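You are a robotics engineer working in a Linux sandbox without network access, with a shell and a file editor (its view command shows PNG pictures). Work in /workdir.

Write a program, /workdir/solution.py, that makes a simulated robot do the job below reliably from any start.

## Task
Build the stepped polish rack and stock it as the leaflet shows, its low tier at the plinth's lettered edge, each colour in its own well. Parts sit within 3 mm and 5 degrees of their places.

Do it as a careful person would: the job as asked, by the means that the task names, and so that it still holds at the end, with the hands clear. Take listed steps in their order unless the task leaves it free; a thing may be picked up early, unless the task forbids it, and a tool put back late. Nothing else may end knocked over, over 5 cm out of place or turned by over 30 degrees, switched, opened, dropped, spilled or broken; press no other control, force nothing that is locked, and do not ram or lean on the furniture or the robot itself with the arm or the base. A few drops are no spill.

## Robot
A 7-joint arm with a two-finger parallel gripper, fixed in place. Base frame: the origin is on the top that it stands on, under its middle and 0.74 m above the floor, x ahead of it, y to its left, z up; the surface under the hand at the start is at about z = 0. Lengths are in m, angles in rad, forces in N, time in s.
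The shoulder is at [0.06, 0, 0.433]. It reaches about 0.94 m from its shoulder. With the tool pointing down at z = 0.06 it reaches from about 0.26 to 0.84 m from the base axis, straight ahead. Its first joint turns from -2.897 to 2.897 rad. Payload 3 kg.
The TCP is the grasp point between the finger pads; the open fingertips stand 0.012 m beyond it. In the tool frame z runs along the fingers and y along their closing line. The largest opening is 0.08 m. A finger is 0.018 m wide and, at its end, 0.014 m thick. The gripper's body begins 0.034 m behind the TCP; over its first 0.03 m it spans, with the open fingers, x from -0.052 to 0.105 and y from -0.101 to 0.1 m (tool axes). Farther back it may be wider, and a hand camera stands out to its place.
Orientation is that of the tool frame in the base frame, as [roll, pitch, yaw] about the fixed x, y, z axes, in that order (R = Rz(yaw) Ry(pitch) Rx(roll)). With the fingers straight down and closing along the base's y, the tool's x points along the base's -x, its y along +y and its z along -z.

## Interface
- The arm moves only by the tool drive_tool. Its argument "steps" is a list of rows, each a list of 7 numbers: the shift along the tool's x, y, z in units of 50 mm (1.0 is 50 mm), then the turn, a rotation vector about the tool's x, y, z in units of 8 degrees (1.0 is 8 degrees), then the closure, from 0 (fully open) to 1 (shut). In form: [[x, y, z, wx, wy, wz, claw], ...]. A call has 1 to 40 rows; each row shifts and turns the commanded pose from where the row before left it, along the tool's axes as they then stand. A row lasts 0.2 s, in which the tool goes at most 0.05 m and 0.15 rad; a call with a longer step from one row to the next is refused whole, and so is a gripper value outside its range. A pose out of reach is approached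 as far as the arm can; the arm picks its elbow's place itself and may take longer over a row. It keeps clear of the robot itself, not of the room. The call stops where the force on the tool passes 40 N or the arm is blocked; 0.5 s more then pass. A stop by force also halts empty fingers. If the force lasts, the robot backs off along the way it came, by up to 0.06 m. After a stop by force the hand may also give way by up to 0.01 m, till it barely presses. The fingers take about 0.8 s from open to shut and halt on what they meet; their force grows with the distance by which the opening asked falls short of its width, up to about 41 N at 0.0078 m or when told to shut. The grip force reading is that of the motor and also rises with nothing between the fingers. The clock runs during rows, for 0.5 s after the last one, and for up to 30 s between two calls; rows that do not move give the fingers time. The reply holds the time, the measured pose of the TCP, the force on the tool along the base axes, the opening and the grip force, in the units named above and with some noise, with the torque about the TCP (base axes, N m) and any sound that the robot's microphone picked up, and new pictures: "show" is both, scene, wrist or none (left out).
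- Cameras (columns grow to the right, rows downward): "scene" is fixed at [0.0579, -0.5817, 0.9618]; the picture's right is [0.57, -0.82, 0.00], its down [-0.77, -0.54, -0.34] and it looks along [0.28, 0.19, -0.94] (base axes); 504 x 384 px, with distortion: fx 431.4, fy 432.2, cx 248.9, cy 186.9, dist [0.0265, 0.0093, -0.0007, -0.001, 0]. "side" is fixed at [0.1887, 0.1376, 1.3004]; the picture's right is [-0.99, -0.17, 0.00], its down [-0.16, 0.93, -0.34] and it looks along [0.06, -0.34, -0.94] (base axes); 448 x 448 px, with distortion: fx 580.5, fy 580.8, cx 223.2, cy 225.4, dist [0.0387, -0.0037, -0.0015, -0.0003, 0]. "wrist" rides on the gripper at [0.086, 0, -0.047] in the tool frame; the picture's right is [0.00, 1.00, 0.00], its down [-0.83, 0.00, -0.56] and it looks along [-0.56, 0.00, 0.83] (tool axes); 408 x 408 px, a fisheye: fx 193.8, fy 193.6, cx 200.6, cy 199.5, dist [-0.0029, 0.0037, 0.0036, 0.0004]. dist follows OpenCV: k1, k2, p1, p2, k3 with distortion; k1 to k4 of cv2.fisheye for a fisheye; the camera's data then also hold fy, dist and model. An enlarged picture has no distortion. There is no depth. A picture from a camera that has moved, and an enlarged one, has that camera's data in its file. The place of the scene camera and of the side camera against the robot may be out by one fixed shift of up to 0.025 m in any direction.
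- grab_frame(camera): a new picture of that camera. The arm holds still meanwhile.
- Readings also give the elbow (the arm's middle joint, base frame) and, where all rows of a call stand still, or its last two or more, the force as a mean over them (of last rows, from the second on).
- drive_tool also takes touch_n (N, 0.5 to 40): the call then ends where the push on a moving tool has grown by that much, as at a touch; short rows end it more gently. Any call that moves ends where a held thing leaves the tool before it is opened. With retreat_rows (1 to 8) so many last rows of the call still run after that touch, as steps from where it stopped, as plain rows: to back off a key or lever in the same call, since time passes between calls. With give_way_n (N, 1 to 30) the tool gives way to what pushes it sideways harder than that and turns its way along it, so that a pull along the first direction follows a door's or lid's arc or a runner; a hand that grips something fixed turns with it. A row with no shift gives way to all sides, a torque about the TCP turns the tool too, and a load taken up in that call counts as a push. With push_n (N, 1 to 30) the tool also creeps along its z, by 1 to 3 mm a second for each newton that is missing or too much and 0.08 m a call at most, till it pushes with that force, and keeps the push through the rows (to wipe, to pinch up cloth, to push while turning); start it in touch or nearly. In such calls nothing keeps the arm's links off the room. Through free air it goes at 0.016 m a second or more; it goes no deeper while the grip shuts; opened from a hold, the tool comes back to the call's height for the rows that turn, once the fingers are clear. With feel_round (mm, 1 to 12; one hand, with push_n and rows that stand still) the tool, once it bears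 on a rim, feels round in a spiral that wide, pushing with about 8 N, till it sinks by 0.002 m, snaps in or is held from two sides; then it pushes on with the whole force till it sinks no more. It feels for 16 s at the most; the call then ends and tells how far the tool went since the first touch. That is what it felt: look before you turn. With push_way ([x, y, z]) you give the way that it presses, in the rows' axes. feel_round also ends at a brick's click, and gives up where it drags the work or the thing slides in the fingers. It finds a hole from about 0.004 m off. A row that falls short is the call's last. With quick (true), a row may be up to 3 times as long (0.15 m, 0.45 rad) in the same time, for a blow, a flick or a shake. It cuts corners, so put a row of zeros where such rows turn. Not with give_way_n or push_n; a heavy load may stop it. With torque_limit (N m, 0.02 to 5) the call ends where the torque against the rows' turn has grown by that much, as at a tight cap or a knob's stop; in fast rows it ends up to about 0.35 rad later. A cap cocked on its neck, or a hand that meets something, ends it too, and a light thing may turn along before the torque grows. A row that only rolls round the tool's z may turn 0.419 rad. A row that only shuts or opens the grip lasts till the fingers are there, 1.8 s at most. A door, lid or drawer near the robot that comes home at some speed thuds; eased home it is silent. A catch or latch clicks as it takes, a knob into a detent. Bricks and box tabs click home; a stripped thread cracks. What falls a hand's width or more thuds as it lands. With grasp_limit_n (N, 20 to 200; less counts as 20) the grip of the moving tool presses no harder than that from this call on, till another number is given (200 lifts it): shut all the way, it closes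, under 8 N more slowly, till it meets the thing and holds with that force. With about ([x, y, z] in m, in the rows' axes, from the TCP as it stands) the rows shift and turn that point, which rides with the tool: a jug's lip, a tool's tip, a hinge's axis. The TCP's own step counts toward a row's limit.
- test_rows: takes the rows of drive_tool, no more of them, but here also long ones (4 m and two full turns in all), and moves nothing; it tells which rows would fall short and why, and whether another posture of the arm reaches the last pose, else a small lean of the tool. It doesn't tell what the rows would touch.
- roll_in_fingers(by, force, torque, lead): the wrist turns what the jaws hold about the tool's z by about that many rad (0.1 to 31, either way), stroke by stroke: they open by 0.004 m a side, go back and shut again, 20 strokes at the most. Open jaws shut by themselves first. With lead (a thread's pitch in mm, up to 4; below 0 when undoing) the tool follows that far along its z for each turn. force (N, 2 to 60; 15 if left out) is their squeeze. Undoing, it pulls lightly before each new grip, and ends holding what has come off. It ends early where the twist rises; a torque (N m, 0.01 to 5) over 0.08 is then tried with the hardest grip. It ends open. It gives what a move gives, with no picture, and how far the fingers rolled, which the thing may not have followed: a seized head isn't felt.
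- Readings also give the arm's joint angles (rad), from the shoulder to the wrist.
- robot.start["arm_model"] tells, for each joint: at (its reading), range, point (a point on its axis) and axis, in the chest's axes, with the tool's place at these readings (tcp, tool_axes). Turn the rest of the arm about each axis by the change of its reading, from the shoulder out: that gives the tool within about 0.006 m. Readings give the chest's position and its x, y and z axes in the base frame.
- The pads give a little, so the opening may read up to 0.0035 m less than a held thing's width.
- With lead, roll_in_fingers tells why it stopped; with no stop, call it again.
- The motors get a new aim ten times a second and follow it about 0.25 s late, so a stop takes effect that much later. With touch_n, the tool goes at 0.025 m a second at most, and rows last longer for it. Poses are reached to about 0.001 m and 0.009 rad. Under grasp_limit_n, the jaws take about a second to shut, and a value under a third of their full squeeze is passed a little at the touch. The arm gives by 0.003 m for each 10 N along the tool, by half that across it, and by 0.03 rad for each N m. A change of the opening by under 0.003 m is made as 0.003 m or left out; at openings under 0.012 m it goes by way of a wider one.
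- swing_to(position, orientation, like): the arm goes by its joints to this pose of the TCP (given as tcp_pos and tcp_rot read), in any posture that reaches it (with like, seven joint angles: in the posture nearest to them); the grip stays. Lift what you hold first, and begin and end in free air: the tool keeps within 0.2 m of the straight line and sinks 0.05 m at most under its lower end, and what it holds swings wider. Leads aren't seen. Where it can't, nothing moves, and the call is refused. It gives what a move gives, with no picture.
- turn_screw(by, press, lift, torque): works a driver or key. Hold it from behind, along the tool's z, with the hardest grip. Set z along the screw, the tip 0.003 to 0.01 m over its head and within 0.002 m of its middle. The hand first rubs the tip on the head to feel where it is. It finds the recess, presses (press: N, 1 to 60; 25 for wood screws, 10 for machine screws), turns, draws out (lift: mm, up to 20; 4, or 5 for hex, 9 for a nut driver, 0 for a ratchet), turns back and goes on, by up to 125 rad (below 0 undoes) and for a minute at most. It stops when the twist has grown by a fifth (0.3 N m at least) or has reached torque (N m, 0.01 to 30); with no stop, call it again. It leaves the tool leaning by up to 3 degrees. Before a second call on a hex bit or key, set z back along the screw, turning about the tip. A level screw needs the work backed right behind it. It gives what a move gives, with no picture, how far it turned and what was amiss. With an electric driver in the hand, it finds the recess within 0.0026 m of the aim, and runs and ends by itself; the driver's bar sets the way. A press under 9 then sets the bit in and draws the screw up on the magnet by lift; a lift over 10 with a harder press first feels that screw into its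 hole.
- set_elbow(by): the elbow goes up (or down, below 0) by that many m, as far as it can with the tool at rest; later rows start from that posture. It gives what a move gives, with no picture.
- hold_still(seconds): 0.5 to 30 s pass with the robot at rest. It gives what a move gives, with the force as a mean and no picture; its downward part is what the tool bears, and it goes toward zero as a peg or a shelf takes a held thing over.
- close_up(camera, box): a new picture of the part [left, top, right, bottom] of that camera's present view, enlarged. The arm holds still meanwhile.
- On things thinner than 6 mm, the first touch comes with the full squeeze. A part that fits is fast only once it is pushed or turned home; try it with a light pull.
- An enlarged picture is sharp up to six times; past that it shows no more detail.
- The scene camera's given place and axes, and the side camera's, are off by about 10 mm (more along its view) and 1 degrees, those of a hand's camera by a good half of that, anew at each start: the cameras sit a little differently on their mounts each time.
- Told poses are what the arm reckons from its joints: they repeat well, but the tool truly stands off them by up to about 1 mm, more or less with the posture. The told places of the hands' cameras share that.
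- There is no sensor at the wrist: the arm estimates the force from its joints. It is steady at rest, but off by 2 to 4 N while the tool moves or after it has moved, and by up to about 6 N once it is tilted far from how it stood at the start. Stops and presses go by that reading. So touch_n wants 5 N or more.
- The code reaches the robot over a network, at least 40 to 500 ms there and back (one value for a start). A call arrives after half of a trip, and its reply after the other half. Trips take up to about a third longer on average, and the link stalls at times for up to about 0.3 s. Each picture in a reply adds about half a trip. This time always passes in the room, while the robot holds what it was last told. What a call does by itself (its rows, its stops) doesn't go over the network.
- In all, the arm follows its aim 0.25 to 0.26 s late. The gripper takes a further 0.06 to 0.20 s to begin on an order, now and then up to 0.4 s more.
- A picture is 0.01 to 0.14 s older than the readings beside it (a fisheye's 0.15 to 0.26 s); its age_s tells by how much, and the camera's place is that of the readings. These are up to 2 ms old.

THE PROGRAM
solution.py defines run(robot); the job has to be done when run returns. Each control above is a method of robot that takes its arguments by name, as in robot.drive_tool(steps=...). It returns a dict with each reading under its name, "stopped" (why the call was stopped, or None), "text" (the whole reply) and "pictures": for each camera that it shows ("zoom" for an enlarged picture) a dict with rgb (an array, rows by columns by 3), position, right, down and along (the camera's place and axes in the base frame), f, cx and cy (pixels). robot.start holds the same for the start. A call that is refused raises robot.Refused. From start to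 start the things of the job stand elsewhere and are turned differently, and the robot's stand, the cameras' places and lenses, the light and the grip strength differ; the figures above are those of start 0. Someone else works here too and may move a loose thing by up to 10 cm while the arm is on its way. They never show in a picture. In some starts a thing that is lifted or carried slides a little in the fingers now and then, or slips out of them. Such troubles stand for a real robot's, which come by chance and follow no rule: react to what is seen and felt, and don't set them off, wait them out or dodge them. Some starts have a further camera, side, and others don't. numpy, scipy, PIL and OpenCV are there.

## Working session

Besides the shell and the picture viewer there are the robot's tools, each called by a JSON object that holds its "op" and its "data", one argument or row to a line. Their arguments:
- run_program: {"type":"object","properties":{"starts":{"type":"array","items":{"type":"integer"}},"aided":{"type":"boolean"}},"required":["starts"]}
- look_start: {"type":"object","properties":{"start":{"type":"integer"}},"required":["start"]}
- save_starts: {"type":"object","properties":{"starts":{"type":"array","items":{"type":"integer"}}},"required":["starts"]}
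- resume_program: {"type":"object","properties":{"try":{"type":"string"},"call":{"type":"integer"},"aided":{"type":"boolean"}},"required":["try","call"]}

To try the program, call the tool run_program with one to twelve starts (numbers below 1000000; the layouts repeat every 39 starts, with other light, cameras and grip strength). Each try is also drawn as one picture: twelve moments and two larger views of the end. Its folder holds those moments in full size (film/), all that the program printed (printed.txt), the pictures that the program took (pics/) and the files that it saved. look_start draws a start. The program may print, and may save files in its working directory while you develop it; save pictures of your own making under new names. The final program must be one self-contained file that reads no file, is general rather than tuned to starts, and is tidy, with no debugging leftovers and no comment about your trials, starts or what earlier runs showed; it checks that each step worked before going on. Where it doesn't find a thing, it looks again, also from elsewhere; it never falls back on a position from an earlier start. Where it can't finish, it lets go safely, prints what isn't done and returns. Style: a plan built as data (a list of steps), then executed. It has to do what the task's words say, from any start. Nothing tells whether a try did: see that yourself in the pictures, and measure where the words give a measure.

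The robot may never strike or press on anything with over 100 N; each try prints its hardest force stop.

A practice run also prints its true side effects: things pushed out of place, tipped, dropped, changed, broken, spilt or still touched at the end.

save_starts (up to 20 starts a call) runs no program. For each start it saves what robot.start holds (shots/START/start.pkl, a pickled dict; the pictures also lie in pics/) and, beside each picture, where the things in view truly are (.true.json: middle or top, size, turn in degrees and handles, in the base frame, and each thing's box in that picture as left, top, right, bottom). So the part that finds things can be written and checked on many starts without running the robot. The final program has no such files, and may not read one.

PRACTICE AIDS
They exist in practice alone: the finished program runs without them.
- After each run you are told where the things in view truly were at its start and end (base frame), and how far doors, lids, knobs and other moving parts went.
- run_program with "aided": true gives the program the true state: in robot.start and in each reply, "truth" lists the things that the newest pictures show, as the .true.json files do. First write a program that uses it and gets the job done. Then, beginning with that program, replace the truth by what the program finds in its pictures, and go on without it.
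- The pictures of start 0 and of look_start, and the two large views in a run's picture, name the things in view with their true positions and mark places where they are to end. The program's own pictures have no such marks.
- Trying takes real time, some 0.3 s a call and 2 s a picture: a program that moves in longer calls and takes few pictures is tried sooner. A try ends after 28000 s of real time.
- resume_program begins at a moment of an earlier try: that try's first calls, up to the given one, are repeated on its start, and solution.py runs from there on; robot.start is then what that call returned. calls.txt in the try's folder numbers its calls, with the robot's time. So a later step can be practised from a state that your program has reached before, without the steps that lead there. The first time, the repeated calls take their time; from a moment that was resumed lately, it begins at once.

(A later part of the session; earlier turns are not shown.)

View /workdir/runs/043_start204/film.png

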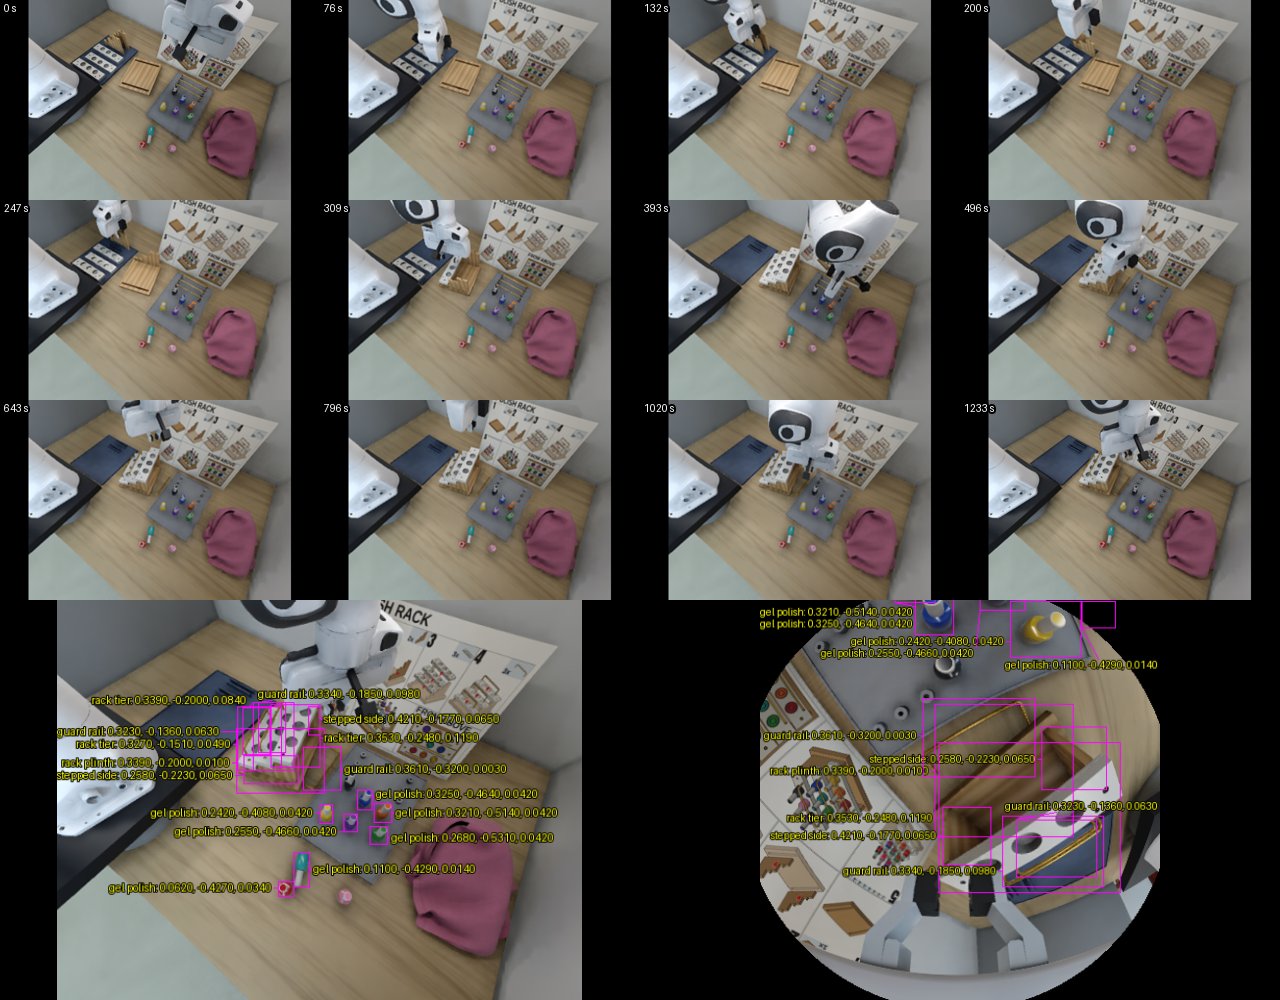

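```bash
cd /workdir; cat src/e_arm.py src/g_plan.py
```

```text
# ---------------------------------------------------------------- the arm's geometry

SHOULDER = np.array([0.06, 0.0, 0.433])
UPPER_ARM = np.array([0.0825, 0.0, 0.316])
FOREARM = np.array([-0.0825, 0.0, 0.384])
WRIST_TO_TCP = np.array([-0.088, 0.0, 0.207])
JOINT_RANGE = np.array([[-2.862, 2.862], [-1.728, 1.728], [-2.862, 2.862], [0.105, 3.037],
                        [-2.862, 2.862], [-0.576, 3.124], [-3.648, 2.077]])
HEADROOM, HEADROOM_FROM = 0.68, 0.34

# Balls that cover the links: the joint they follow, their place from the shoulder, elbow or wrist, their radius.
LINK_BALLS = [(1, 0, 0.055, 0, 0.07), (1, 0, -0.055, 0, 0.07), (1, 0, 0, 0.1, 0.07), (2, 0, 0, 0.19, 0.065),
              (2, 0.04, 0.02, 0.26, 0.07), (3, 0, 0.05, 0, 0.065), (3, 0, -0.05, 0, 0.065), (3, -0.06, 0, 0.07, 0.07),
              (3, -0.0825, 0, 0.14, 0.06), (4, 0, 0.05, -0.17, 0.055), (4, 0, 0.08, -0.09, 0.045), (4, 0, 0.065, 0, 0.06),
              (5, 0, -0.01, 0, 0.056), (5, -0.088, 0, -0.03, 0.055), (5, -0.088, 0, 0.03, 0.052), (5, -0.088, 0, 0.075, 0.047),
              (6, -0.045, -0.045, 0.082, 0.034)]

# The robot keeps the balls of its wrist and of its hand out of those round its base and round its turning trunk.
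WRIST_BALLS = slice(9, 16)
HAND_BALLS = np.array([[-0.029, 0, -0.065, 0.027], [0, -0.069, -0.063, 0.035], [0, 0.085, -0.055, 0.021], [0.092, 0, -0.072, 0.02]])
BASE_BALLS = np.array([[0.045, 0.004, 0.13, 0.115], [0.067, 0.005, 0.172, 0.099], [-0.02, 0, 0.14, 0.1]])
TRUNK_BALLS = np.array([[-0.003, -0.009, -0.151, 0.075], [-0.01, -0.092, -0.096, 0.047], [0.002, 0.083, 0.002, 0.063], [0, -0.075, -0.008, 0.072]])


def spin(axis, angles):
    """Rotation matrices about y (1) or z (2) for an array of angles."""
    a, b = (2, 0) if axis == 1 else (0, 1)
    out = np.zeros(np.shape(angles) + (3, 3))
    out[..., axis, axis] = 1
    out[..., a, a] = out[..., b, b] = np.cos(angles)
    out[..., b, a] = np.sin(angles)
    out[..., a, b] = -out[..., b, a]
    return out


def forward(joints):
    """For rows of joint angles: the tool's poses and the link balls (x, y, z, radius)."""
    joints = np.atleast_2d(joints)
    axes = list(itertools.accumulate((spin(2 - k % 2, joints[:, k]) for k in range(7)), np.matmul))
    elbow = SHOULDER + axes[2] @ UPPER_ARM
    wrist = elbow + axes[3] @ FOREARM
    origins = [SHOULDER] * 3 + [elbow, wrist, wrist, wrist + axes[5] @ (WRIST_TO_TCP * EX)]
    balls = np.zeros((len(joints), len(LINK_BALLS), 4))
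    for k, (joint, *place, radius) in enumerate(LINK_BALLS):
        balls[:, k, :3], balls[:, k, 3] = origins[joint] + axes[joint] @ place, radius
    poses = np.tile(np.eye(4), (len(joints), 1, 1))
    poses[:, :3, :3], poses[:, :3, 3] = axes[6], wrist + axes[5] @ WRIST_TO_TCP
    return poses, balls


def placed(balls, axes, origins):
    """The balls as carried by each of some frames."""
    return np.dstack([balls[:, :3] @ axes.transpose(0, 2, 1) + origins, np.tile(balls[:, 3], (len(axes), 1))])


def postures(pose):
    """All the joint angles, finely sampled, that put the tool at the pose."""
    q7 = np.arange(*JOINT_RANGE[6], 0.008)
    hand = pose[:3, :3] @ spin(2, -q7)
    span = pose[:3, 3] - hand @ WRIST_TO_TCP - SHOULDER
    upper, lower = np.linalg.norm(UPPER_ARM), np.linalg.norm(FOREARM)
    crook = math.atan2(UPPER_ARM[0], UPPER_ARM[2]) - math.atan2(FOREARM[0], FOREARM[2])
    found = []
    with np.errstate(invalid="ignore"):
        q4 = crook + np.arccos((dot(span, span) - upper ** 2 - lower ** 2) / (2 * upper * lower))
        in_forearm = spin(1, -q4) @ UPPER_ARM + FOREARM
        in_hand = np.einsum("nij,ni->nj", hand, span)
        opening = np.arccos(in_forearm[:, 2] / np.hypot(in_hand[:, 0], in_hand[:, 2]))
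        for sign in (1, -1):
            q6 = wrap(sign * opening - np.arctan2(in_hand[:, 0], in_hand[:, 2]))
            rolled = np.einsum("nij,nj->ni", spin(1, q6), in_hand) * np.sign(in_forearm[:, :1])
            q5 = np.arctan2(-rolled[:, 1], rolled[:, 0])
            arm = hand @ spin(1, -q6) @ spin(2, -q5) @ spin(1, -q4)
            for flip in (1, -1):
                found.append(np.c_[np.arctan2(flip * arm[:, 1, 2], flip * arm[:, 0, 2]), flip * np.arccos(arm[:, 2, 2]),
                                   np.arctan2(flip * arm[:, 2, 1], -flip * arm[:, 2, 0]), q4, q5, q6, q7])
    found = np.vstack(found)
    return found[((found > JOINT_RANGE[:, 0] + 0.02) & (found < JOINT_RANGE[:, 1] - 0.02)).all(1)]


def strain(joints):
    """How awkward postures are: twisted upper arm or forearm, joints near their stops."""
    room = np.minimum(joints - JOINT_RANGE[:, 0], JOINT_RANGE[:, 1] - joints)
    near_stops = np.maximum(0, 1 - room / np.array([0.4, 0.4, 0.4, 0.12, 0.4, 0.4, 0.3])) ** 2
    swivel = np.sin(joints[..., 1]) * np.sin(joints[..., 2])
    return 3 * near_stops.sum(-1) + 0.5 * joints[..., 2] ** 2 + 4 * swivel ** 2 + 0.15 * joints[..., 4] ** 2


def follow(joints, poses):
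    """The postures that the arm passes through, from joints on, as its tool follows the poses; or None
    if it cannot, or only by whirling a joint."""
    passed = [joints]
    for pose in poses:
        length, angle = gap(forward(joints)[0][0], pose)
        for _ in range(10):
            tools = forward(joints + 1e-5 * np.eye(8, 7, -1))[0]
            miss = offset(tools[0], pose)
            if np.abs(miss).max() < 0.001:
                break
            steps = inverse(tools[0]) @ tools[1:] * 1e5
            rates = np.c_[steps[:, :3, 3], steps[:, 2, 1], steps[:, 0, 2], steps[:, 1, 0]]
            for _ in range(2):
                wanted = joints + rates @ np.linalg.solve(rates.T @ rates + 1e-5 * np.eye(6), miss)
                rates[(wanted < JOINT_RANGE[:, 0]) | (wanted > JOINT_RANGE[:, 1])] = 0
            joints = np.clip(wanted, *JOINT_RANGE.T)
        else:
            return None
        if np.abs(joints - passed[-1]).max() > 0.02 + 11 * length + 3 * angle:
            return None
        passed.append(joints)
    return np.array(passed)


def between(start, end, length=0.03, angle=0.15):
    """Poses at even steps along the straight way from start (left out) to end."""
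    six = offset(start, end)
    count = max(1, math.ceil(np.linalg.norm(six[:3]) / length), math.ceil(np.linalg.norm(six[3:]) / angle))
    return [start @ nudge(six * (k + 1) / count) for k in range(count)]


def aim(place, azimuth, pitch=0.0, roll=0.0):
    """The tool pointing down with its camera towards azimuth; pitch above zero lifts the camera's side."""
    return level(*place, azimuth) @ turn(EX * math.pi) @ turn(EY * pitch) @ turn(EX * roll)


# ---------------------------------------------------------------- clearance

PALM = [box((-0.022, 0.022), (-0.088, 0.088), (-0.064, -0.034)), box((-0.024, 0.024), (-0.096, 0.096), (-0.064, -0.0365)),
        box((-0.026, 0.026), (-0.102, 0.102), (-0.064, -0.041)), box((-0.033, 0.033), (-0.104, 0.104), (-0.1, -0.058)), box((-0.053, 0), (-0.02, 0.02), (-0.1, -0.043)),
        box((0.072, 0.096), (-0.014, 0.014), (-0.06, -0.04)), box((0.08, 0.106), (-0.014, 0.014), (-0.075, -0.054)),
        box((0.02, 0.09), (-0.009, 0.009), (-0.11, -0.06))]
STAND = [box((-0.2, 0.148), (-0.132, 0.217), (0.068, 0.101)), box((-0.13, 0.1), (-0.11, 0.15), (0, 0.07)),
         box((-0.195, -0.105), (0.115, 0.205), (0.1, 1.5))]
BALK_SIZE = np.array([0.012, 0.012, 0.02, 0.12, 0.12, 0.4])
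COMPASS = circle(1, 0, 24)[:, :2]


def fingers(opening):
    return [box((-half, half), (sign * opening / 2, sign * (opening / 2 + thick)), along) for sign in (1, -1)
            for half, thick, along in ((0.008, 0.0142, (-0.006, 0.011)), (0.01, 0.02, (-0.018, -0.006)), (0.011, 0.027, (-0.034, -0.018)))]


def hand(opening, *loads):
    """The hand's solids in the tool's axes, with those of loads: pairs of a pose in these axes and boxes."""
    return Solids([(np.eye(4), PALM + fingers(opening)), *loads])


def fingertips(opening):
    return np.array(list(itertools.product((-0.009, 0.009), (-opening / 2 - 0.014, opening / 2 + 0.014), [0.012])))


PALM_CORNERS = Shape("palm", PALM).corners


class Room:
    """What the arm must keep clear of: things, its stand, the top, all that lies far from the known ground,
    and whatever hangs overhead along the wall behind the leaflet. Balks are tool poses that did not work out."""

    def __init__(self, bodies, ground, balks):
        self.balks = balks
        self.things = Solids([(np.eye(4), STAND)] + [(b.pose, b.shape.solids) for b in bodies])
        self.bounds = np.maximum((np.array(ground)[:, :2] @ COMPASS.T).max(0) + 0.21, COMPASS @ SHOULDER[:2] + 0.25)
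        self.eaves = COMPASS, COMPASS @ SHOULDER[:2] + HEADROOM_FROM
        for leaflet in (b for b in bodies if b.shape is LEAFLET):
            back = unit(leaflet.pose[:2, 1])[None]
            self.eaves = back, back @ leaflet.pose[:2, 3] - 0.1

    def hand_gap(self, solids, pose):
        corners = carry(pose, PALM_CORNERS)
        return min(self.things.gap_to(solids, pose), corners[:, 2].min() - TRAY_FLOOR,
                   (self.bounds - corners[:, :2] @ COMPASS.T).min())

    def arm_gaps(self, joints):
        """For rows of joint angles, the least gap of the links to anything."""
        poses, balls = forward(joints)
        centres, radii = balls[..., :3], balls[..., 3]
        overhead = np.maximum(HEADROOM - centres[..., 2], (self.eaves[1] - centres[..., :2] @ self.eaves[0].T).min(2)) - radii
        around = (self.bounds - centres[..., :2] @ COMPASS.T).min(2) - radii
        outer = np.hstack([balls[:, WRIST_BALLS], placed(HAND_BALLS, poses[:, :3, :3], poses[:, None, :3, 3])])
        inner = np.hstack([np.tile(BASE_BALLS, (len(poses), 1, 1)), placed(TRUNK_BALLS, spin(2, np.atleast_2d(joints)[:, 0]), SHOULDER)])
        to_self = np.linalg.norm(outer[:, :, None, :3] - inner[:, None, :, :3], axis=3) - outer[..., 3:] - inner[:, None, :, 3]
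        return np.minimum.reduce([self.things.gap_to_balls(balls), to_self.min((1, 2)),
                                  np.minimum.reduce([overhead, around, centres[..., 2] - radii - TRAY_FLOOR]).min(1)])

    def gap_along(self, joints, solids):
        return min(self.arm_gaps(joints).min(), *(self.hand_gap(solids, pose) for pose in forward(joints)[0]))

    def balked(self, route):
        """How many of the balks lie on a route."""
        return sum(any(np.abs(offset(pose, balk) / BALK_SIZE).max() < 1 for pose in route) for balk in self.balks)

    def posture(self, route, near=None):
        """The cost of the best posture from which the tool can follow a route, and the joints at the route's end."""
        def effort(joints):
            return strain(joints) + (0 if near is None else 0.08 * np.abs(joints - near).sum(-1))

        options = postures(route[0])
        options = options[np.argsort(effort(options))][:360:6]
        best = math.inf, None
        if len(options):
            costs = effort(options) + crowding(self.arm_gaps(options))
            poses = [pose for start, end in zip(route, route[1:]) for pose in between(start, end)]
            for index in np.argsort(costs)[:3]:
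                passed = follow(options[index], poses) if costs[index] < best[0] - 0.5 else None
                cost = math.inf if passed is None else effort(passed).max() + crowding(self.arm_gaps(passed).min())
                if cost < best[0]:
                    best = float(cost), passed[-1]
        return best[0] + 4 * self.balked(route), best[1]


def crowding(gap, ample=0.02):
    """The cost of passing something with this gap."""
    return np.where(gap < MM, math.inf, 4 * np.maximum(0, 1 - gap / ample) ** 3)


# ---------------------------------------------------------------- ways to hold the parts

@dataclass(eq=False)
class Grasp:
    """The tool's pose in a part's axes, the width it holds, the opening it comes with, what speaks against it, whether
    it is too rough to fit the part with, how far short it may be taken, and the pose that it settles into once the
    part is lifted, if that is another."""
    pose: np.ndarray
    width: float
    opening: float
    cost: float
    rough: bool = False
    spare: float = 4.5 * MM
    settles: np.ndarray = None

    @property
    def settled(self):
        return self if self.settles is None else replace(self, pose=self.settles, settles=None)


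@dataclass(eq=False)
class Pinch:
    """Points by which a part can be pinched however it lies: the direction across the part there (along it if it is
    round), its width, and how far past such a point the fingertips should reach and have to."""
    points: list
    axis: np.ndarray
    width: float
    bites: tuple
    round: bool = False


@dataclass(eq=False)
class Kind:
    """How one kind of part is handled: its usual grasps, its pinches, the turns that leave it alike, the ways to set it
    down in groups that are each a move further from being fitted, how deep it goes in, where it waits over its seat,
    its points that are worth a close look, how far (degrees) it tends to turn between the pads, and the leans at which
    it can stay in its seat."""
    shape: Shape
    grasps: list
    pinches: list
    twins: list
    stances: list
    depth: float
    hover: tuple
    marks: list
    play: tuple
    wobble: tuple = (0,)


def spins(count, *rests):
    return [turn(EZ * 2 * math.pi * k / count) @ rest for k in range(count) for rest in rests or [np.eye(4)]]


def leaning(place, azimuth, pitch=0, roll=0):
    return aim(place, azimuth * DEG, pitch * DEG, roll * DEG)


def downhill(tool):
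    """The steepest way down in the plane of the pads."""
    return unit(tool[2, 1] * tool[:3, 1] - EZ)


def backed_off(tool, distance=0.032):
    """The tool drawn back as steeply as its pads allow, or along its fingers if these lean far."""
    onward = downhill(tool) if tool[:3, 2] @ downhill(tool) > math.cos(41 * DEG) else tool[:3, 2]
    return shift(*-distance * onward) @ tool


def biting(point, closing, pitch, bite):
    """The tool that closes along a direction and comes down on a point, with its lowest fingertips that far past it."""
    up = unit(EZ - closing[2] * closing)
    tool = np.eye(4)
    tool[:3, :3] = np.c_[np.cross(up, closing), closing, -up] @ turn(EY * pitch * DEG)[:3, :3]
    tip = 0.012 * tool[:3, 2]
    return shift(*point - tip + (tip @ up - (carry(tool, fingertips(0)) @ up).min() - bite) * up) @ tool


def improvised(kind, pose):
    """Grasps made up for a part as it lies."""
    own, floor = Solids([(pose, kind.shape.solids)]), kind.shape.underside(pose) - 0.3 * MM
    for pinch in kind.pinches:
        axis, opening, (ample, least) = pose[:3, :3] @ pinch.axis, min(pinch.width + 0.011, WIDEST), np.array(pinch.bites) * MM
        bare = hand(opening)
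        closings = [turn(axis * roll * DEG)[:3, :3] @ unit(np.cross(EZ, axis)) for roll in (0, 12, -12, 24, -24)] if pinch.round else [axis]
        closings = [sign * c for c in closings for sign in (1, -1) if abs(axis[2] if pinch.round else c[2]) < 0.7]
        for point, closing, pitch in itertools.product(carry(pose, pinch.points), closings, (0, 14, -14, 29, -28, -33, 37, 45)):
            lowest = carry(biting(point, closing, pitch, 0), fingertips(opening))[:, 2].min()
            deepest = min(ample, (lowest - floor) / math.sqrt(1 - closing[2] ** 2))
            for bite in np.arange(deepest, least, -max(1.5 * MM, (ample - least) / 3)):
                tool = biting(point, closing, pitch, bite)
                lever = np.linalg.norm((point - carry(pose, kind.shape.middle))[:2])
                cost = 9 + (pitch / 30) ** 2 + 8 * closing[2] ** 2 + 20 * lever + 4 * ((ample - bite) / (ample - least)) ** 2
                if all(own.gap_to(bare, backed_off(tool, distance)) > 0.5 * MM for distance in (0, 0.008)):
                    yield Grasp(inverse(pose) @ tool, pinch.width, opening, cost, kind is not SIDES, bite - least)


def side_grasps():
    return [Grasp(leaning((0, 0.034, 0.088), azimuth, pitch), 2 * SIDE_HALF, 0.024, cost + (pitch / 25) ** 2)
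            for azimuth, cost in ((-90, 0), (90, 1.5)) for pitch in (0, 10, -10, 20, -20, 30, -30)]


def tier_grasps():
    across = [Grasp(biting(x * MM * EX, closing, pitch, -MM), 2 * TIER_Y, 0.053, (x / 30) ** 2 + (pitch / 15) ** 2)
              for x in (0, 20, -20, 40, -40) for closing in (-EY, EY) for pitch in (0, 12, -12, 25)]
    by_wells = [Grasp(leaning((0, WELL_Y, TIER_TOP - (8.5 - abs(pitch) / 8) * MM), azimuth, pitch) @ shift(z=-0.012),
                      0.067, 0.076, 4 + (pitch / 30) ** 2, abs(pitch) > 10)
                for azimuth in (-90, 90) for pitch in (0, 8, -8, -15, -20, -25, -30)]
    return across + by_wells


def rail_grasps():
    """A rail that is taken aslant turns nearly into line with the pads. The foot of its near leg shows well only if
    the camera looks at it from the side."""
    def pose(x, pitch, roll, reach):
        return leaning((x * MM, 0, BAR_HEIGHT), 0, pitch, roll) @ shift(z=-reach * MM)

    def cost(x, pitch, roll, reach):
        eye = carry(pose(x, pitch, 0, reach), MOUNT[:3, 3])
        steepness = max(0, 1 - math.atan2(eye[0] - LEG_X, eye[2]) / (24 * DEG))
        return (x / 30) ** 2 + min(6, 8 * steepness ** 2) + (pitch / 8) ** 2 + (roll / 5) ** 2 + ((reach + 3) / 4.5) ** 2

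    return [Grasp(pose(x, pitch, roll, reach), 2 * BAR_RADIUS, 0.014, cost(x, pitch, roll, reach), spare=min(4.5, 9.5 - reach) * MM,
                  settles=pose(x, pitch, 1.5 * np.sign(roll), reach))
            for x in range(-30, 46, 15) for pitch in (0, 12, -12) for roll in (0, 5, -5, 10, -10) for reach in (-3, 0, 7.5)]


def bottle_grasps():
    return [Grasp(leaning((0, 0, 0.057), 0, pitch), 2 * CAP_RADIUS, 0.025, (pitch / 30) ** 2, pitch < -12) for pitch in (0, 15, -10, 30, -25)]


SIDES = Kind(
    SIDE, side_grasps(),
    [Pinch([(0, y * MM, z * MM) for y, z in ((45, 90), (0, 55), (-55, 20), (10, 14), (60, 40))], EX, 2 * SIDE_HALF, (14, 0)),
     Pinch([(0, STEP_RUN, 0.085)], EY, STEP_RUN, (4.7, 0)),
     Pinch([(0, y, STEP_TOPS[1] / 2) for y in (0.014, -0.014)], EZ, STEP_TOPS[1], (4.7, 0)),
     Pinch([(0, -0.036, STEP_TOPS[0] / 2)], EZ, STEP_TOPS[0], (4.7, 0))],
    spins(1), [spins(4), spins(12, *SIDE.falls)], SLOT_DEPTH, (0.03, 0, 0.025), [pin_foot(0), pin_foot(1)], (0.03, 2.5, 0.1))
TIERS = Kind(
    TIER, tier_grasps(),
    [Pinch([(x * MM, 0, TIER_TOP / 2) for x in (0, 35, -35, 60, -60, 85, -85)], EY, 2 * TIER_Y, (6.5, -3)),
     Pinch([(x * MM, y * MM, TIER_TOP / 2) for x in (23, -23, 80, -80) for y in (10, -10)], EZ, TIER_TOP, (12, -2))],
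    spins(1), [spins(2), spins(4, turn(EY * math.pi / 2), turn(-EY * math.pi / 2)), spins(2, *TIER.falls)],
    PIN_HEIGHT, (0, -0.01, 0.04), [(x, 0, TIER_TOP) for x in (-0.075, 0.075)], (0.5, 2.5, 0.5))
RAILS = Kind(
    RAIL, rail_grasps(),
    [Pinch([(x * MM, 0, BAR_HEIGHT) for x in (0, 25, -25, 45, -45)], EX, 2 * BAR_RADIUS, (9, 1.2), True),
     Pinch([(x, 0, z) for x in (-LEG_X, LEG_X) for z in (0.017, 0.019, 0.021)], EX, 2 * BAR_RADIUS, (7, 1.2))],
    spins(2), [RAIL.settings[:8] + RAIL.settings[-7:]], LEG_DEPTH, (0, 0.01, 0.022), [(x, 0, 0.028) for x in (-LEG_X, LEG_X)], (2.5, 0.7, 0.3), (0, -5, 5))
BOTTLES = Kind(
    BOTTLE, bottle_grasps(),
    [Pinch([(0, 0, 0.05)], EZ, 2 * CAP_RADIUS, (12, 3), True), Pinch([(0, 0, 0.02)], EZ, 2 * BOTTLE_RADIUS, (10, 3), True)],
    spins(24), [spins(1), spins(12, BOTTLE.rests[1])], WELL_DEPTH, (0, 0, 0.038), [(0, 0, 0.03)], (0.3, 0.6, 0.3))


# ---------------------------------------------------------------- the plan

@dataclass(eq=False)
class Step:
    """A part to be fitted. Each mate names a host, a point of the host, and the point of the part that goes there."""
    name: str
    kind: Kind
    mates: list
    colour: str = ""

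    @property
    def sort(self):
        return self.kind.shape, self.colour

    @property
    def hosts(self):
        return list(dict.fromkeys(host for host, _, _ in self.mates))

    @property
    def needs(self):
        """The steps that must be done first; among the bottles the order is free."""
        return [step.name for step in PLAN[:PLAN.index(self)] if step.kind is not BOTTLES]


TIER_NAMES = ["low tier", "middle tier", "top tier"]
SIDE_PLACES = {"left side": -SIDE_X, "right side": SIDE_X}
COLOURS = [["red", "orange", "yellow"], ["green", "teal", "blue"], ["purple", "pink", "black"]]

PLAN = (
    [Step(name, SIDES, [("plinth", (x, y, PLINTH_TOP - SLOT_DEPTH), (0, y, 0)) for y in (-0.06, 0.06)])
     for name, x in SIDE_PLACES.items()]
    + [Step(tier, TIERS, [(side, pin_foot(k), (x, 0, 0)) for side, x in SIDE_PLACES.items()])
       for k, tier in enumerate(TIER_NAMES)]
    + [Step(f"rail of the {tier}", RAILS, [(tier, (x, LEG_Y, TIER_TOP - LEG_DEPTH), (x, 0, 0)) for x in (-LEG_X, LEG_X)])
       for tier in TIER_NAMES]
    + [Step(f"{colour} bottle", BOTTLES, [(tier, (x, WELL_Y, TIER_TOP - WELL_DEPTH), (0, 0, 0))], colour)
       for tier, row in zip(TIER_NAMES, COLOURS) for x, colour in zip((-WELL_X, 0, WELL_X), row)]
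)

HOMES = {"plinth": np.zeros(3)}
for planned in PLAN:
    HOMES[planned.name] = np.mean([HOMES[host] + point - np.array(own) for host, point, own in planned.mates], 0)
```

```bash
cd /workdir; cat src/i_routes.py
```

```text
# ---------------------------------------------------------------- choosing grasps, routes and viewpoints

SLACK = 4.5 * MM
FOLDED = 2.96
PACE = 5 * MM
EXTREMES = np.array([[0, 0, 0.07, 1], [0, 0.1, -0.04, 1], [0, -0.1, -0.04, 1], [0.1, 0, 0.02, 1], [-0.1, 0, 0.02, 1]])


@dataclass(eq=False)
class Stage:
    """Poses that a part may be brought to, the tool's ways there with their costs, and how high the hand may stay."""
    poses: list
    ways: list
    slack: float


@dataclass(eq=False)
class Leg:
    """One end of a transfer: the part's pose there, the tool's way out as shifts, and the joints at its end."""
    pose: np.ndarray
    way: list
    cost: float
    joints: np.ndarray = None


@dataclass(eq=False)
class Transfer:
    part: Body
    grasp: Grasp
    take: Leg
    put: Leg

    @property
    def cost(self):
        return self.grasp.cost + self.take.cost + self.put.cost


def along(way, pose):
    return [shift(*step) @ pose for step in way]


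def alike(kind, poses):
    return [pose @ twin for pose in poses for twin in kind.twins]


def at_rest(kind, pose):
    """How a part comes to rest that is set down at a pose: a rail swings round its bar till it hangs."""
    return level(*carry(pose, BAR_HEIGHT * EZ) - BAR_HEIGHT * EZ, yaw_of(pose)) if kind is RAILS else pose


def legs(kind, grasp, poses, ways, room, slack=0.0, touch=0.0):
    """The legs that the hand has room for if it may stay high by slack, and the part seem to graze things by touch;
    the cheapest first."""
    bare, laden = hand(grasp.opening), hand(grasp.width, (inverse(grasp.pose), kind.shape.solids))
    found = []
    for pose in poses:
        tool = pose @ grasp.pose
        if tool[2, 2] > -0.45 or carry(tool, fingertips(grasp.opening))[:, 2].min() < kind.shape.underside(pose) - 0.5 * MM:
            continue
        at_part = crowding(min(room.hand_gap(bare, shift(z=slack) @ tool), room.hand_gap(bare, backed_off(tool))), 0.012)
        for extra, way in ways if at_part < math.inf else []:
            route = along(way, tool)
            passed = between(route[1], route[-1], 0.02)
            cost = extra + max(at_part, crowding(min(room.hand_gap(laden, p) for p in passed) + MM + touch, 0.008))
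            found.append(Leg(pose, way, float(cost)))
            if cost <= extra + at_part:
                break
    return sorted((leg for leg in found if leg.cost < math.inf), key=lambda leg: leg.cost)


def best_leg(options, grasp, room, near, limit=math.inf):
    """The leg that is cheapest, and under a limit, once the arm's posture counts too; or None."""
    best = None
    for leg in options:
        if leg.cost >= limit:
            break
        cost, joints = room.posture(along(leg.way, leg.pose @ grasp.pose), near)
        if leg.cost + cost < limit:
            best, limit = Leg(leg.pose, leg.way, leg.cost + cost, joints), leg.cost + cost - 0.1
    return best


def ways_out(kind, place):
    """Straight up, up a little and then away from the robot or towards it, or aslant; each with its cost."""
    up, outward = (kind.depth + 0.008) * EZ, unit((place - SHOULDER) * (1, 1, 0))
    return ([(cost, [0 * up, up, up + rise * EZ + out * outward]) for cost, rise, out in
             ((0, 0.04, 0), (0.5, 0.04, 0.04), (1, 0.03, 0.08), (1, 0.04, -0.05))]
            + [(12, [0 * up, aside, 2 * aside + 0.04 * EZ]) for aside in circle(0.02, 0.008, 8)])


def ways_in(step, seat):
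    """From the seat up to where the part waits: inward of its mates, so that the camera sees them."""
    kind = step.kind
    inward = -np.sign(np.mean([point[0] for _, point, _ in step.mates]))
    hover = seat[:3, :3] @ (np.array(kind.hover) * (inward, 1, 1)) + kind.depth * EZ
    return [(0, [0 * EZ, hover[2] * EZ, hover]), (1, [0 * EZ, hover[2] * EZ]), (2, [0 * EZ, (kind.depth + 0.012) * EZ])]


def best_transfer(kind, rooms, stage, joints, rough):
    """The cheapest way to bring one of the parts, each given with the room round it, to a stage; or None."""
    targets = alike(kind, stage.poses)
    choices = [(grasp, part, kind.twins) for grasp in kind.grasps for part in rooms]
    choices += [(grasp, part, spins(1)) for part in rooms if part.astray or part.lean > 0.1 for grasp in improvised(kind, part.pose)]
    best, limit = None, math.inf
    for grasp, part, twins in sorted(choices, key=lambda choice: choice[0].cost):
        if grasp.cost < limit and (rough or not grasp.rough):
            room = rooms[part]
            takes = legs(kind, grasp, [part.pose @ twin for twin in twins], ways_out(kind, part.place), room, touch=3 * MM * part.astray)
            puts = legs(kind, grasp.settled, targets, stage.ways, room, stage.slack) if takes else []
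            take = best_leg(takes, grasp, room, joints, limit - grasp.cost - puts[0].cost) if puts else None
            put = best_leg(puts, grasp.settled, room, take.joints, limit - grasp.cost - take.cost) if take else None
            if put:
                best = Transfer(part, grasp, take, put)
                limit = best.cost - 0.1
    return best


def next_transfer(kind, rooms, stages, joints):
    """The transfer that brings a part to the earliest of the stages from which it can be brought on to the first; or None."""
    for k, stage in enumerate(stages):
        while transfer := best_transfer(kind, rooms, stage, joints, rough=k > 0):
            moved = Body(kind.shape, at_rest(kind, transfer.put.pose), astray=True)
            if k == 0 or next_transfer(kind, {moved: rooms[transfer.part]}, stages[:k], transfer.put.joints):
                return transfer
            stage = replace(stage, poses=[p for p in stage.poses if not np.allclose(at_rest(kind, p)[:3, 2:], moved.pose[:3, 2:])])
    return None


def rises(room, solids, pose, joints):
    """Ever longer routes that lead up from a pose, each with the joints at its end. Where the arm would fold too
    tightly, the hand also moves away from the robot, or leans that way."""
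    near, outward = min(room.gap_along(joints[None], solids), 0.01), unit((pose[:3, 3] - SHOULDER) * (1, 1, 0))
    found = [([pose], joints)]
    for rise in (0.01, 0.015, 0.025, 0.03, 0.04, 0.05, 0.06):
        route, last = found[-1]
        plumb = shift(z=rise) @ route[-1]
        pivot = shift(*plumb[:3, 3] - 0.04 * EZ)
        lean = pivot @ turn(np.cross(EZ, outward) * min(6 * rise, 0.12)) @ inverse(pivot)
        for higher in (plumb, shift(*2 * rise * outward) @ plumb, lean @ plumb):
            passed = follow(last, between(route[-1], higher, 0.0125))
            if (passed is not None and passed[-1, 3] <= max(FOLDED, joints[3]) and room.gap_along(passed, solids) > near - MM
                    and room.balked([higher]) <= room.balked([pose])):
                found.append((route + [higher], passed[-1]))
                break
        else:
            break
    return found


def swept(first, last):
    """Postures on the straight way between two, so dense that no part of the hand goes over a PACE from one to the next."""
    count = 1 + int(np.abs(last - first).max() / 0.1)
    points = forward(np.linspace(first, last, count + 1))[0] @ EXTREMES.T
    longest = np.linalg.norm(np.diff(points, axis=0), axis=1).max()
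    return np.linspace(first, last, 1 + count * (1 + int(longest / PACE)))


def roominess(room, solids, pose):
    return min(room.hand_gap(solids, pose), solids.underside(pose) - 2 * TRAY_FLOOR)


def passable(room, solids, passed, margins):
    """Whether the hand keeps these margins in the postures passed, and the arm half as much."""
    poses, k = forward(passed)[0], 0
    while k < len(poses):
        spare = roominess(room, solids, poses[k]) - margins[k]
        if spare < 0:
            return False
        k += 1 + int(spare / PACE)
    return (room.arm_gaps(passed[::4]) > margins[::4] / 2).all()


def detour(room, solids, first, last, ample):
    """Postures that lead from first to last round all obstacles, found by growing a random tree from each; or None."""
    ends = np.array([first, last])
    spare = np.array([min(roominess(room, solids, forward(end)[0][0]), 2 * room.arm_gaps(end)[0]) - MM for end in ends])

    def free(one, other):
        passed = swept(one, other)
        margins = (spare + 0.02 * np.abs(passed[:, None] - ends).max(2)).min(1)
        return passable(room, solids, passed, np.minimum(margins, ample))

    def nearest(tree, joints):
        return min(tree, key=lambda path: np.abs(path[-1] - joints) @ (2, 2, 1, 2, 1, 1, 0.5))

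    random, trees = np.random.default_rng(0), [[[first]], [[last]]]
    for count in range(600):
        wish = first + (last - first) * random.uniform(0, 1, 7) + random.normal(0, 0.3, 7) - (0, 0.3, 0, 0.15, 0, 0, 0)
        path = nearest(trees[count % 2], wish)
        step = path[-1] + (wish - path[-1]) * min(1, random.uniform(0.1, 0.7) / np.abs(wish - path[-1]).max())
        step = np.clip(step, JOINT_RANGE[:, 0] + 0.05, JOINT_RANGE[:, 1] - 0.05)
        if free(path[-1], step):
            trees[count % 2].append(path + [step])
            other = nearest(trees[1 - count % 2], step)
            if free(step, other[-1]):
                stops = (path + [step] + other[::-1])[::-1 if count % 2 else 1]
                kept = [0]
                while kept[-1] < len(stops) - 1:
                    kept.append(next(k for k in range(len(stops) - 1, kept[-1], -1) if k == kept[-1] + 1 or free(stops[kept[-1]], stops[k])))
                return [stops[k] for k in kept[1:]]
    return None


def passage(room, solids, start, start_joints, end, end_joints):
    """The lowest roomy passage between two poses: the route to climb, the postures to swing to, and the route
    down from the last of these."""
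    climbs, descents = rises(room, solids, start, start_joints), rises(room, solids, end, end_joints)
    pairs = sorted(itertools.product(range(len(climbs)), range(len(descents))), key=lambda pair: pair[0] ** 2 + pair[1] ** 2)
    for ample in (0.026, 0.014, 0.005):
        for (up, first), (down, last) in ((climbs[i], descents[j]) for i, j in pairs):
            passed = swept(first, last)
            if passable(room, solids, passed, np.full(len(passed), ample)):
                return up, [last], down[::-1]
        (up, first), (down, last) = climbs[:4][-1], descents[:4][-1]
        stops = detour(room, solids, first, last, ample)
        if stops:
            return up, stops, down[::-1]
    raise Hindrance("there is no clear way for the arm")


def viewpoints(target, eyes, screens):
    """The tool's poses, each after its cost, in which the camera sees a target from one of the eyes (cost, place)."""
    poses = []
    for (extra, eye), azimuth, pitch in itertools.product(eyes, range(0, 360, 20), (0, 20, -20)):
        tool = leaning((0, 0, 0), azimuth, pitch)
        tool[:3, 3] = eye - carry(tool, MOUNT[:3, 3])
        sight = unit(carry(inverse(tool @ MOUNT), target))
        if sight[2] > 0.75 and sight[1] < 0.2 and all(
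                clear_share(carry(inverse(b.pose), [target]), carry(inverse(b.pose), eye), b.shape.screens, MM) == 1 for b in screens):
            poses.append((extra + 4 * (1 - sight[2]) + (pitch / 40) ** 2, tool))
    return poses


def easiest(room, solids, poses, near):
    """The best of the tool's poses (cost, pose), once its room and the arm's posture count too, with the joints; or None."""
    options = [(cost + crowding(room.hand_gap(solids, tool) - 0.01), tool) for cost, tool in poses]
    best, least = None, math.inf
    for cost, tool in sorted(options, key=lambda option: option[0]):
        if cost >= least:
            break
        strained, joints = room.posture([tool], near)
        if cost + strained < least:
            best, least = (tool, joints), cost + strained
    return best
```

```bash
cd /workdir; cat src/k_job.py
```

```text
# ---------------------------------------------------------------- the job

TOUCH = 7
ATTEMPTS, ROUNDS = 6, 6
NEAREST, LEAST_ENTRY = 0.255, 3 * MM
PECKS = [(0, 0), (0, 0), (0.8, 0), (-0.8, 0), (0, 0.8), (0, -0.8), (2, 0), (-2, 0), (0, 1.8), (0, -1.8)]
SETTING_DOWN = [(0, [0 * EZ, 0.025 * EZ, 0.045 * EZ])]


class Job(Scout):
    """Carries out the steps of the plan."""

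    # ---- handling one part

    def take(self, kind, transfer):
        arm, bench, part, grasp = self.arm, self.bench, transfer.part, transfer.grasp
        part.pose = transfer.take.pose
        arm.set_fingers(grasp.opening)
        self.travel(along(transfer.take.way, part.pose @ grasp.pose)[-1], transfer.take.joints)
        views = arm.look(carry(part.pose, kind.marks), 0.08)
        if not bench.confirm(part, views):
            bench.balks.append(arm.goal)
            raise Trouble("the part is not where it was")
        bench.review(views[:1], part)
        if bench.missing():
            bench.discover(views, part.place, 0.25, sure=0.6)
        route = along(transfer.take.way, part.pose @ grasp.pose)
        if bench.room(part).hand_gap(hand(grasp.opening), route[0]) < -MM:
            bench.balks.append(route[0])
            raise Trouble("the part has shifted")
        arm.move(backed_off(route[0]))
        if not (arm.drive(backed_off(route[0], 0.007), stride=0.005, touch_n=TOUCH) and arm.drive(route[0], stride=0.002, touch_n=TOUCH)):
            arm.move(backed_off(arm.pose, MM))
        if gap(arm.goal, route[0])[0] > grasp.spare + 0.5 * MM:
            bench.balks.append(route[0])
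            raise Trouble("the fingers met something")
        arm.set_fingers(0)
        if not max(grasp.width - 0.006, 0.0007) < arm.opening < grasp.width + 0.003:
            bench.balks.append(route[0])
            bench.lose(part)
            arm.set_fingers(grasp.opening)
            raise Trouble("the fingers did not close on the part")
        bench.pick_up(part)
        self.taken = grasp.settled.pose @ shift(*offset(route[0], arm.goal)[:3] * (1, 0, 1))
        self.grasp, arm.holding = replace(grasp.settled, pose=self.taken), arm.opening
        arm.move(route[1], stride=0.006)
        arm.move(route[2])

    def lower(self, goal, clearance):
        """Brings the tool over a goal and down till the part touches, or the hand nearly does;
        tells how far short of the goal it stays."""
        arm, room, bare = self.arm, self.bench.room(), hand(self.arm.opening)
        over = shift(z=clearance) @ goal
        arm.move(shift(z=max(0, arm.goal[2, 3] - over[2, 3])) @ over, over, stride=0.008)
        ends = [shift(z=z) @ goal for z in np.arange(-0.006, clearance, 0.5 * MM)]
        arm.drive(next((end for end in ends if room.hand_gap(bare, end) > 0.7 * MM), over), stride=0.003, touch_n=TOUCH)
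        return arm.pose[2, 3] - goal[2, 3]

    def let_go(self):
        """Opens the fingers and draws them back; the part counts as lost till it is seen again."""
        self.arm.set_fingers(self.grasp.opening)
        self.give_up_part(lingers=True)
        self.arm.move(backed_off(self.arm.goal), stride=0.01)

    def give_up_part(self, lingers):
        bench = self.bench
        bench.held.pose = self.arm.pose @ inverse(self.grasp.pose)
        bench.lose(bench.held, lingers)
        bench.held = None

    def peck(self, step, twin):
        """Lowers the held part, turned as one of its twins, into its holes; looks afresh before each try."""
        arm, bench, kind, waiting, planned = self.arm, self.bench, step.kind, self.arm.goal, self.grasp.pose
        for aside in PECKS:
            mouths = [carry(bench.built[host].pose, point) + kind.depth * EZ for host, point, _ in step.mates]
            bench.measure_rack(self.measure_grip(mouths), step.hosts, bench.held)
            if bench.rack_lost:
                raise Trouble("the rack is not where it was")
            if bench.shaken or bench.held.support < 0.4:
                self.grasp.rough = True
                raise Trouble("the part or its seat does not look right")
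            if gap(planned, self.grasp.pose)[1] > 12 * DEG:
                raise Trouble("the part has turned in the fingers")
            seat = bench.seat(step) @ twin
            short = self.lower(seat @ shift(*np.array(aside) * MM) @ self.grasp.pose, kind.depth + 0.005)
            if self.is_in(kind, seat, short):
                return arm.move(shift(z=0.7 * MM) @ arm.goal)
            cramped = not arm.stopped and short > kind.depth - LEAST_ENTRY
            arm.move(shift(z=waiting[2, 3] - arm.goal[2, 3]) @ arm.goal, waiting, stride=0.008)
            if cramped:
                break
        self.grasp.rough = True
        raise Trouble("the part does not go in")

    def is_in(self, kind, seat, short):
        """Whether the lowered part is in its holes. Unless it touched at just their depth, it may have turned in the
        fingers instead, and a look has to tell. Where the hand had to stop high, it may still fall a little."""
        touched = bool(self.arm.stopped)
        allowed = 3 * MM if touched else kind.depth - LEAST_ENTRY
        if short > allowed or (touched and abs(short) < 1.5 * MM):
            return short < allowed
        self.measure_grip()
        off = carry(self.bench.held.pose, kind.marks) - carry(seat, kind.marks)
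        say("   is_in", touched, "%.1f" % (short * 1000), off[0] * 1000, off[-1] * 1000)
        return np.abs(off[:, :2]).max() < 3.5 * MM and -4.5 * MM < off[:, 2].min() and off[:, 2].max() < np.clip(short, 0, 0.005) + 4.5 * MM

    def set_down(self, kind, leg):
        part = self.bench.held
        self.travel(along(leg.way, leg.pose @ self.grasp.pose)[-1], leg.joints)
        self.measure_grip()
        self.lower(leg.pose @ self.grasp.pose, 0.018)
        self.let_go()
        self.bench.loose.append(Body(part.shape, at_rest(kind, leg.pose), part.colour, astray=True))

    def insert(self, step, leg):
        kind, part = step.kind, self.bench.held
        self.travel(along(leg.way, leg.pose @ self.grasp.pose)[-1], leg.joints)
        self.peck(step, inverse(self.bench.seat(step)) @ leg.pose)
        if kind is TIERS:
            self.draw_outward()
        release = self.arm.goal
        self.let_go()
        seated = self.check_seat(step, part)
        for _ in range(ATTEMPTS):
            if kind is not RAILS or seated.lean < 2.2 * DEG:
                return
            release = shift(*-0.4 * MM * unit(seated.pose[:2, 2])) @ release
            self.straighten(release)
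            seated = self.check_seat(step, part)
        print(f"{step.name}: it leans by {seated.lean / DEG:.0f} degrees")

    def check_seat(self, step, part):
        """Looks from just above whether the part that was let go is in its seat; gives it as it shows there."""
        arm, bench = self.arm, self.bench
        arm.move(shift(z=0.02) @ arm.goal)
        aslant = shift(*-0.03 * bench.built["plinth"].pose[:3, 1]) @ arm.goal
        passed = follow(arm.joints, between(arm.goal, aslant, 0.01))
        if step.kind is RAILS and passed is not None and bench.room().gap_along(passed, self.solids()) > 0.008:
            arm.move(aslant)
        views = arm.look(carry(part.pose, step.kind.marks) if step.kind is RAILS else ())
        bench.measure_rack(views, step.hosts, part)
        seated = self.note_seated(step, views)
        if not seated:
            bench.built.pop(step.name, None)
            bench.shaken = True
            raise Trouble("the part does not sit right")
        return seated

    def straighten(self, release):
        """Pinches a part that leans in its seat upright, and lets it go again at this pose of the tool."""
        arm = self.arm
        arm.move(shift(z=0.02) @ backed_off(release), backed_off(release))
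        if arm.drive(shift(z=MM) @ release, stride=0.004, touch_n=TOUCH):
            arm.set_fingers(0)
            arm.set_fingers(self.grasp.opening)
        arm.move(backed_off(arm.goal), stride=0.01)

    def draw_outward(self):
        """Slides the rack a little away from the robot, by the tier in the hand, if it is too near to be stocked."""
        arm, bench = self.arm, self.bench
        plinth, start = bench.built["plinth"], arm.goal
        outward, back = (bench.held.place - SHOULDER) * (1, 1, 0), plinth.pose[:3, 1]
        way = shift(*back * min(NEAREST - np.linalg.norm(outward), bench.leeway))
        others = bench.room(*bench.built.values()).things
        if (way[:3, 3] @ unit(outward) > 0.008 and unit(outward) @ back > 0.7
                and others.gap_to(PLINTH.body, way @ plinth.pose) > 0.005):
            arm.drive(way @ start, stride=0.004, touch_n=3 * TOUCH)
            moved = (arm.goal - start)[:3, 3]
            bench.leeway -= np.linalg.norm(moved)
            bench.place_rack(shift(*moved) @ plinth.pose)

    # ---- working through the plan

    def resting_places(self, kind, stances):
        """Where a part may be set down: a rail across the top tier, a side on the plinth, others where tiers have lain."""
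        bench, shape = self.bench, kind.shape
        if kind is RAILS:
            spots = [bench.built["top tier"].pose @ level(x, 0.013, TIER_TOP + BAR_RADIUS, math.pi / 2) for x in (-0.07, 0.023, 0.07)]
            return [spot @ stance for spot in spots for stance in stances]
        if kind is SIDES:
            spots = [bench.built["plinth"].pose @ shift(x, 0, PLINTH_TOP) for x in (0, -0.02, 0.02)]
        else:
            lain = [b.pose for b in bench.vacated + bench.loose if b.shape is TIER and not b.astray]
            ends = max(itertools.combinations(lain, 2), key=lambda pair: gap(*pair)[0], default=())
            spots = [shift(*share * (ends[1] - ends[0])[:3, 3]) @ ends[0] for share in np.linspace(0, 1, 7)] if ends else lain
        return [spot @ shape.lowered(stance @ shift(*-shape.middle)) for spot in spots for stance in stances]

    def stages(self, step, part):
        """Where a step's part may be brought: to its seat, or else to resting places that are ever further from it."""
        bench, kind, shape = self.bench, step.kind, step.kind.shape
        things = Solids([(b.pose, b.shape.solids) for b in bench.bodies + bench.fixtures if b is not part and b.shape is not shape.holder])
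        stages = [Stage([bench.seat(step)], ways_in(step, bench.seat(step)), SLACK * (kind is RAILS))]
        for stances in kind.stances:
            poses = [pose for pose in self.resting_places(kind, stances) if things.gap_to(shape.body, shift(z=0.005) @ pose) > 0.003]
            stages.append(Stage(poses, SETTING_DOWN, 3 * SLACK * (kind is RAILS)))
        return stages

    def put(self, step, leg):
        return self.set_down(step.kind, leg) if leg.way is SETTING_DOWN[0][1] else self.insert(step, leg)

    def go_on_with_held(self, step):
        """Fits the part that is still in the hand, or else sets it down."""
        kind, room = step.kind, self.bench.room()
        for stage in self.stages(step, self.bench.held)[self.grasp.rough:]:
            options = legs(kind, self.grasp, alike(kind, stage.poses), stage.ways, room, max(stage.slack, SLACK))
            leg = best_leg(options, self.grasp, room, self.arm.joints)
            if leg:
                return self.put(step, leg)
        raise Impasse("there is no place for the part")

    def attempt(self, step):
        """Brings the step's part a stage further: into the rack, or to where it can be taken better."""
        bench, kind = self.bench, step.kind
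        if not bench.built:
            self.find_front(self.survey())
        if bench.rack_lost:
            self.search_rack()
        if bench.held:
            return self.go_on_with_held(step)
        if step.sort in bench.missing():
            return self.search(step)
        if bench.shaken:
            return self.inspect()
        parts = [b for b in bench.loose if (b.shape, b.colour) == step.sort]
        for group in [[b] for b in parts if b.astray] + [[b for b in parts if not b.astray]]:
            rooms = {part: bench.room(part) for part in group}
            transfer = rooms and next_transfer(kind, rooms, self.stages(step, group[0]), self.arm.joints)
            if transfer:
                self.take(kind, transfer)
                return self.put(step, transfer.put)
        for part in parts:
            bench.doubt(part)
        raise Absence("there is no way to take the part as it seems to lie")

    def recover(self):
        """Takes the hand back if it met trouble close to something, and notes a part that it has lost."""
        arm = self.arm
        try:
            if (arm.stopped or arm.holding is None) and roominess(self.bench.room(), self.solids(), arm.goal) < 0.012:
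                arm.drive(backed_off(arm.goal, 0.03), stride=0.01, touch_n=2 * TOUCH)
        except Trouble as trouble:
            print(trouble)
        if self.bench.held and arm.holding is None:
            self.give_up_part(lingers=False)
            self.bench.shaken = True

    def persist(self, name, action, done):
        """Repeats an action till its aim is reached or it has met too much trouble."""
        troubles = 0
        for _ in range(3 * ATTEMPTS):
            if done() or troubles >= ATTEMPTS:
                break
            try:
                action()
            except Trouble as trouble:
                print(f"{name}: {trouble}")
                troubles += trouble.weight
                self.recover()

    def empty_hand(self):
        """Sets a held part down on a resting place, or else lowers it till it touches and lets go."""
        arm = self.arm
        self.grasp.rough = True
        try:
            self.go_on_with_held(self.step)
        except Trouble:
            if arm.holding is None:
                raise
            arm.drive(shift(z=-self.solids().underside(arm.goal)) @ arm.goal, stride=0.005, touch_n=TOUCH)
            self.let_go()

    def perform(self, step):
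        if not self.bench.held:
            self.step = step
            self.persist(step.name, lambda: self.attempt(step), lambda: step not in self.ready())
        self.persist(self.step.name, self.empty_hand, lambda: not self.bench.held)

    def withdraw(self):
        """Lifts the hand well clear of everything, or as far as the arm goes."""
        arm = self.arm
        with contextlib.suppress(Trouble):
            arm.drive(*rises(self.bench.room(), self.solids(), arm.goal, arm.joints)[:5][-1][0])

    def left_to_do(self):
        return [step for step in PLAN if step.name not in self.bench.built]

    def ready(self):
        return [step for step in self.left_to_do() if all(name in self.bench.built for name in step.needs)]


def run(robot):
    job = Job(robot)
    for count in range(ROUNDS):
        open_steps = job.left_to_do()
        for step in open_steps:
            job.perform(step)
        if count and job.left_to_do() == open_steps and not job.bench.relent():
            break
        if not job.left_to_do():
            job.bench.shaken = True
            job.persist("last look", job.inspect, lambda: not job.bench.shaken)
        if not job.left_to_do():
            break
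    job.withdraw()
    print("Not done: " + ", ".join(step.name for step in job.left_to_do()) if job.left_to_do() else "The rack is built and stocked.")
```

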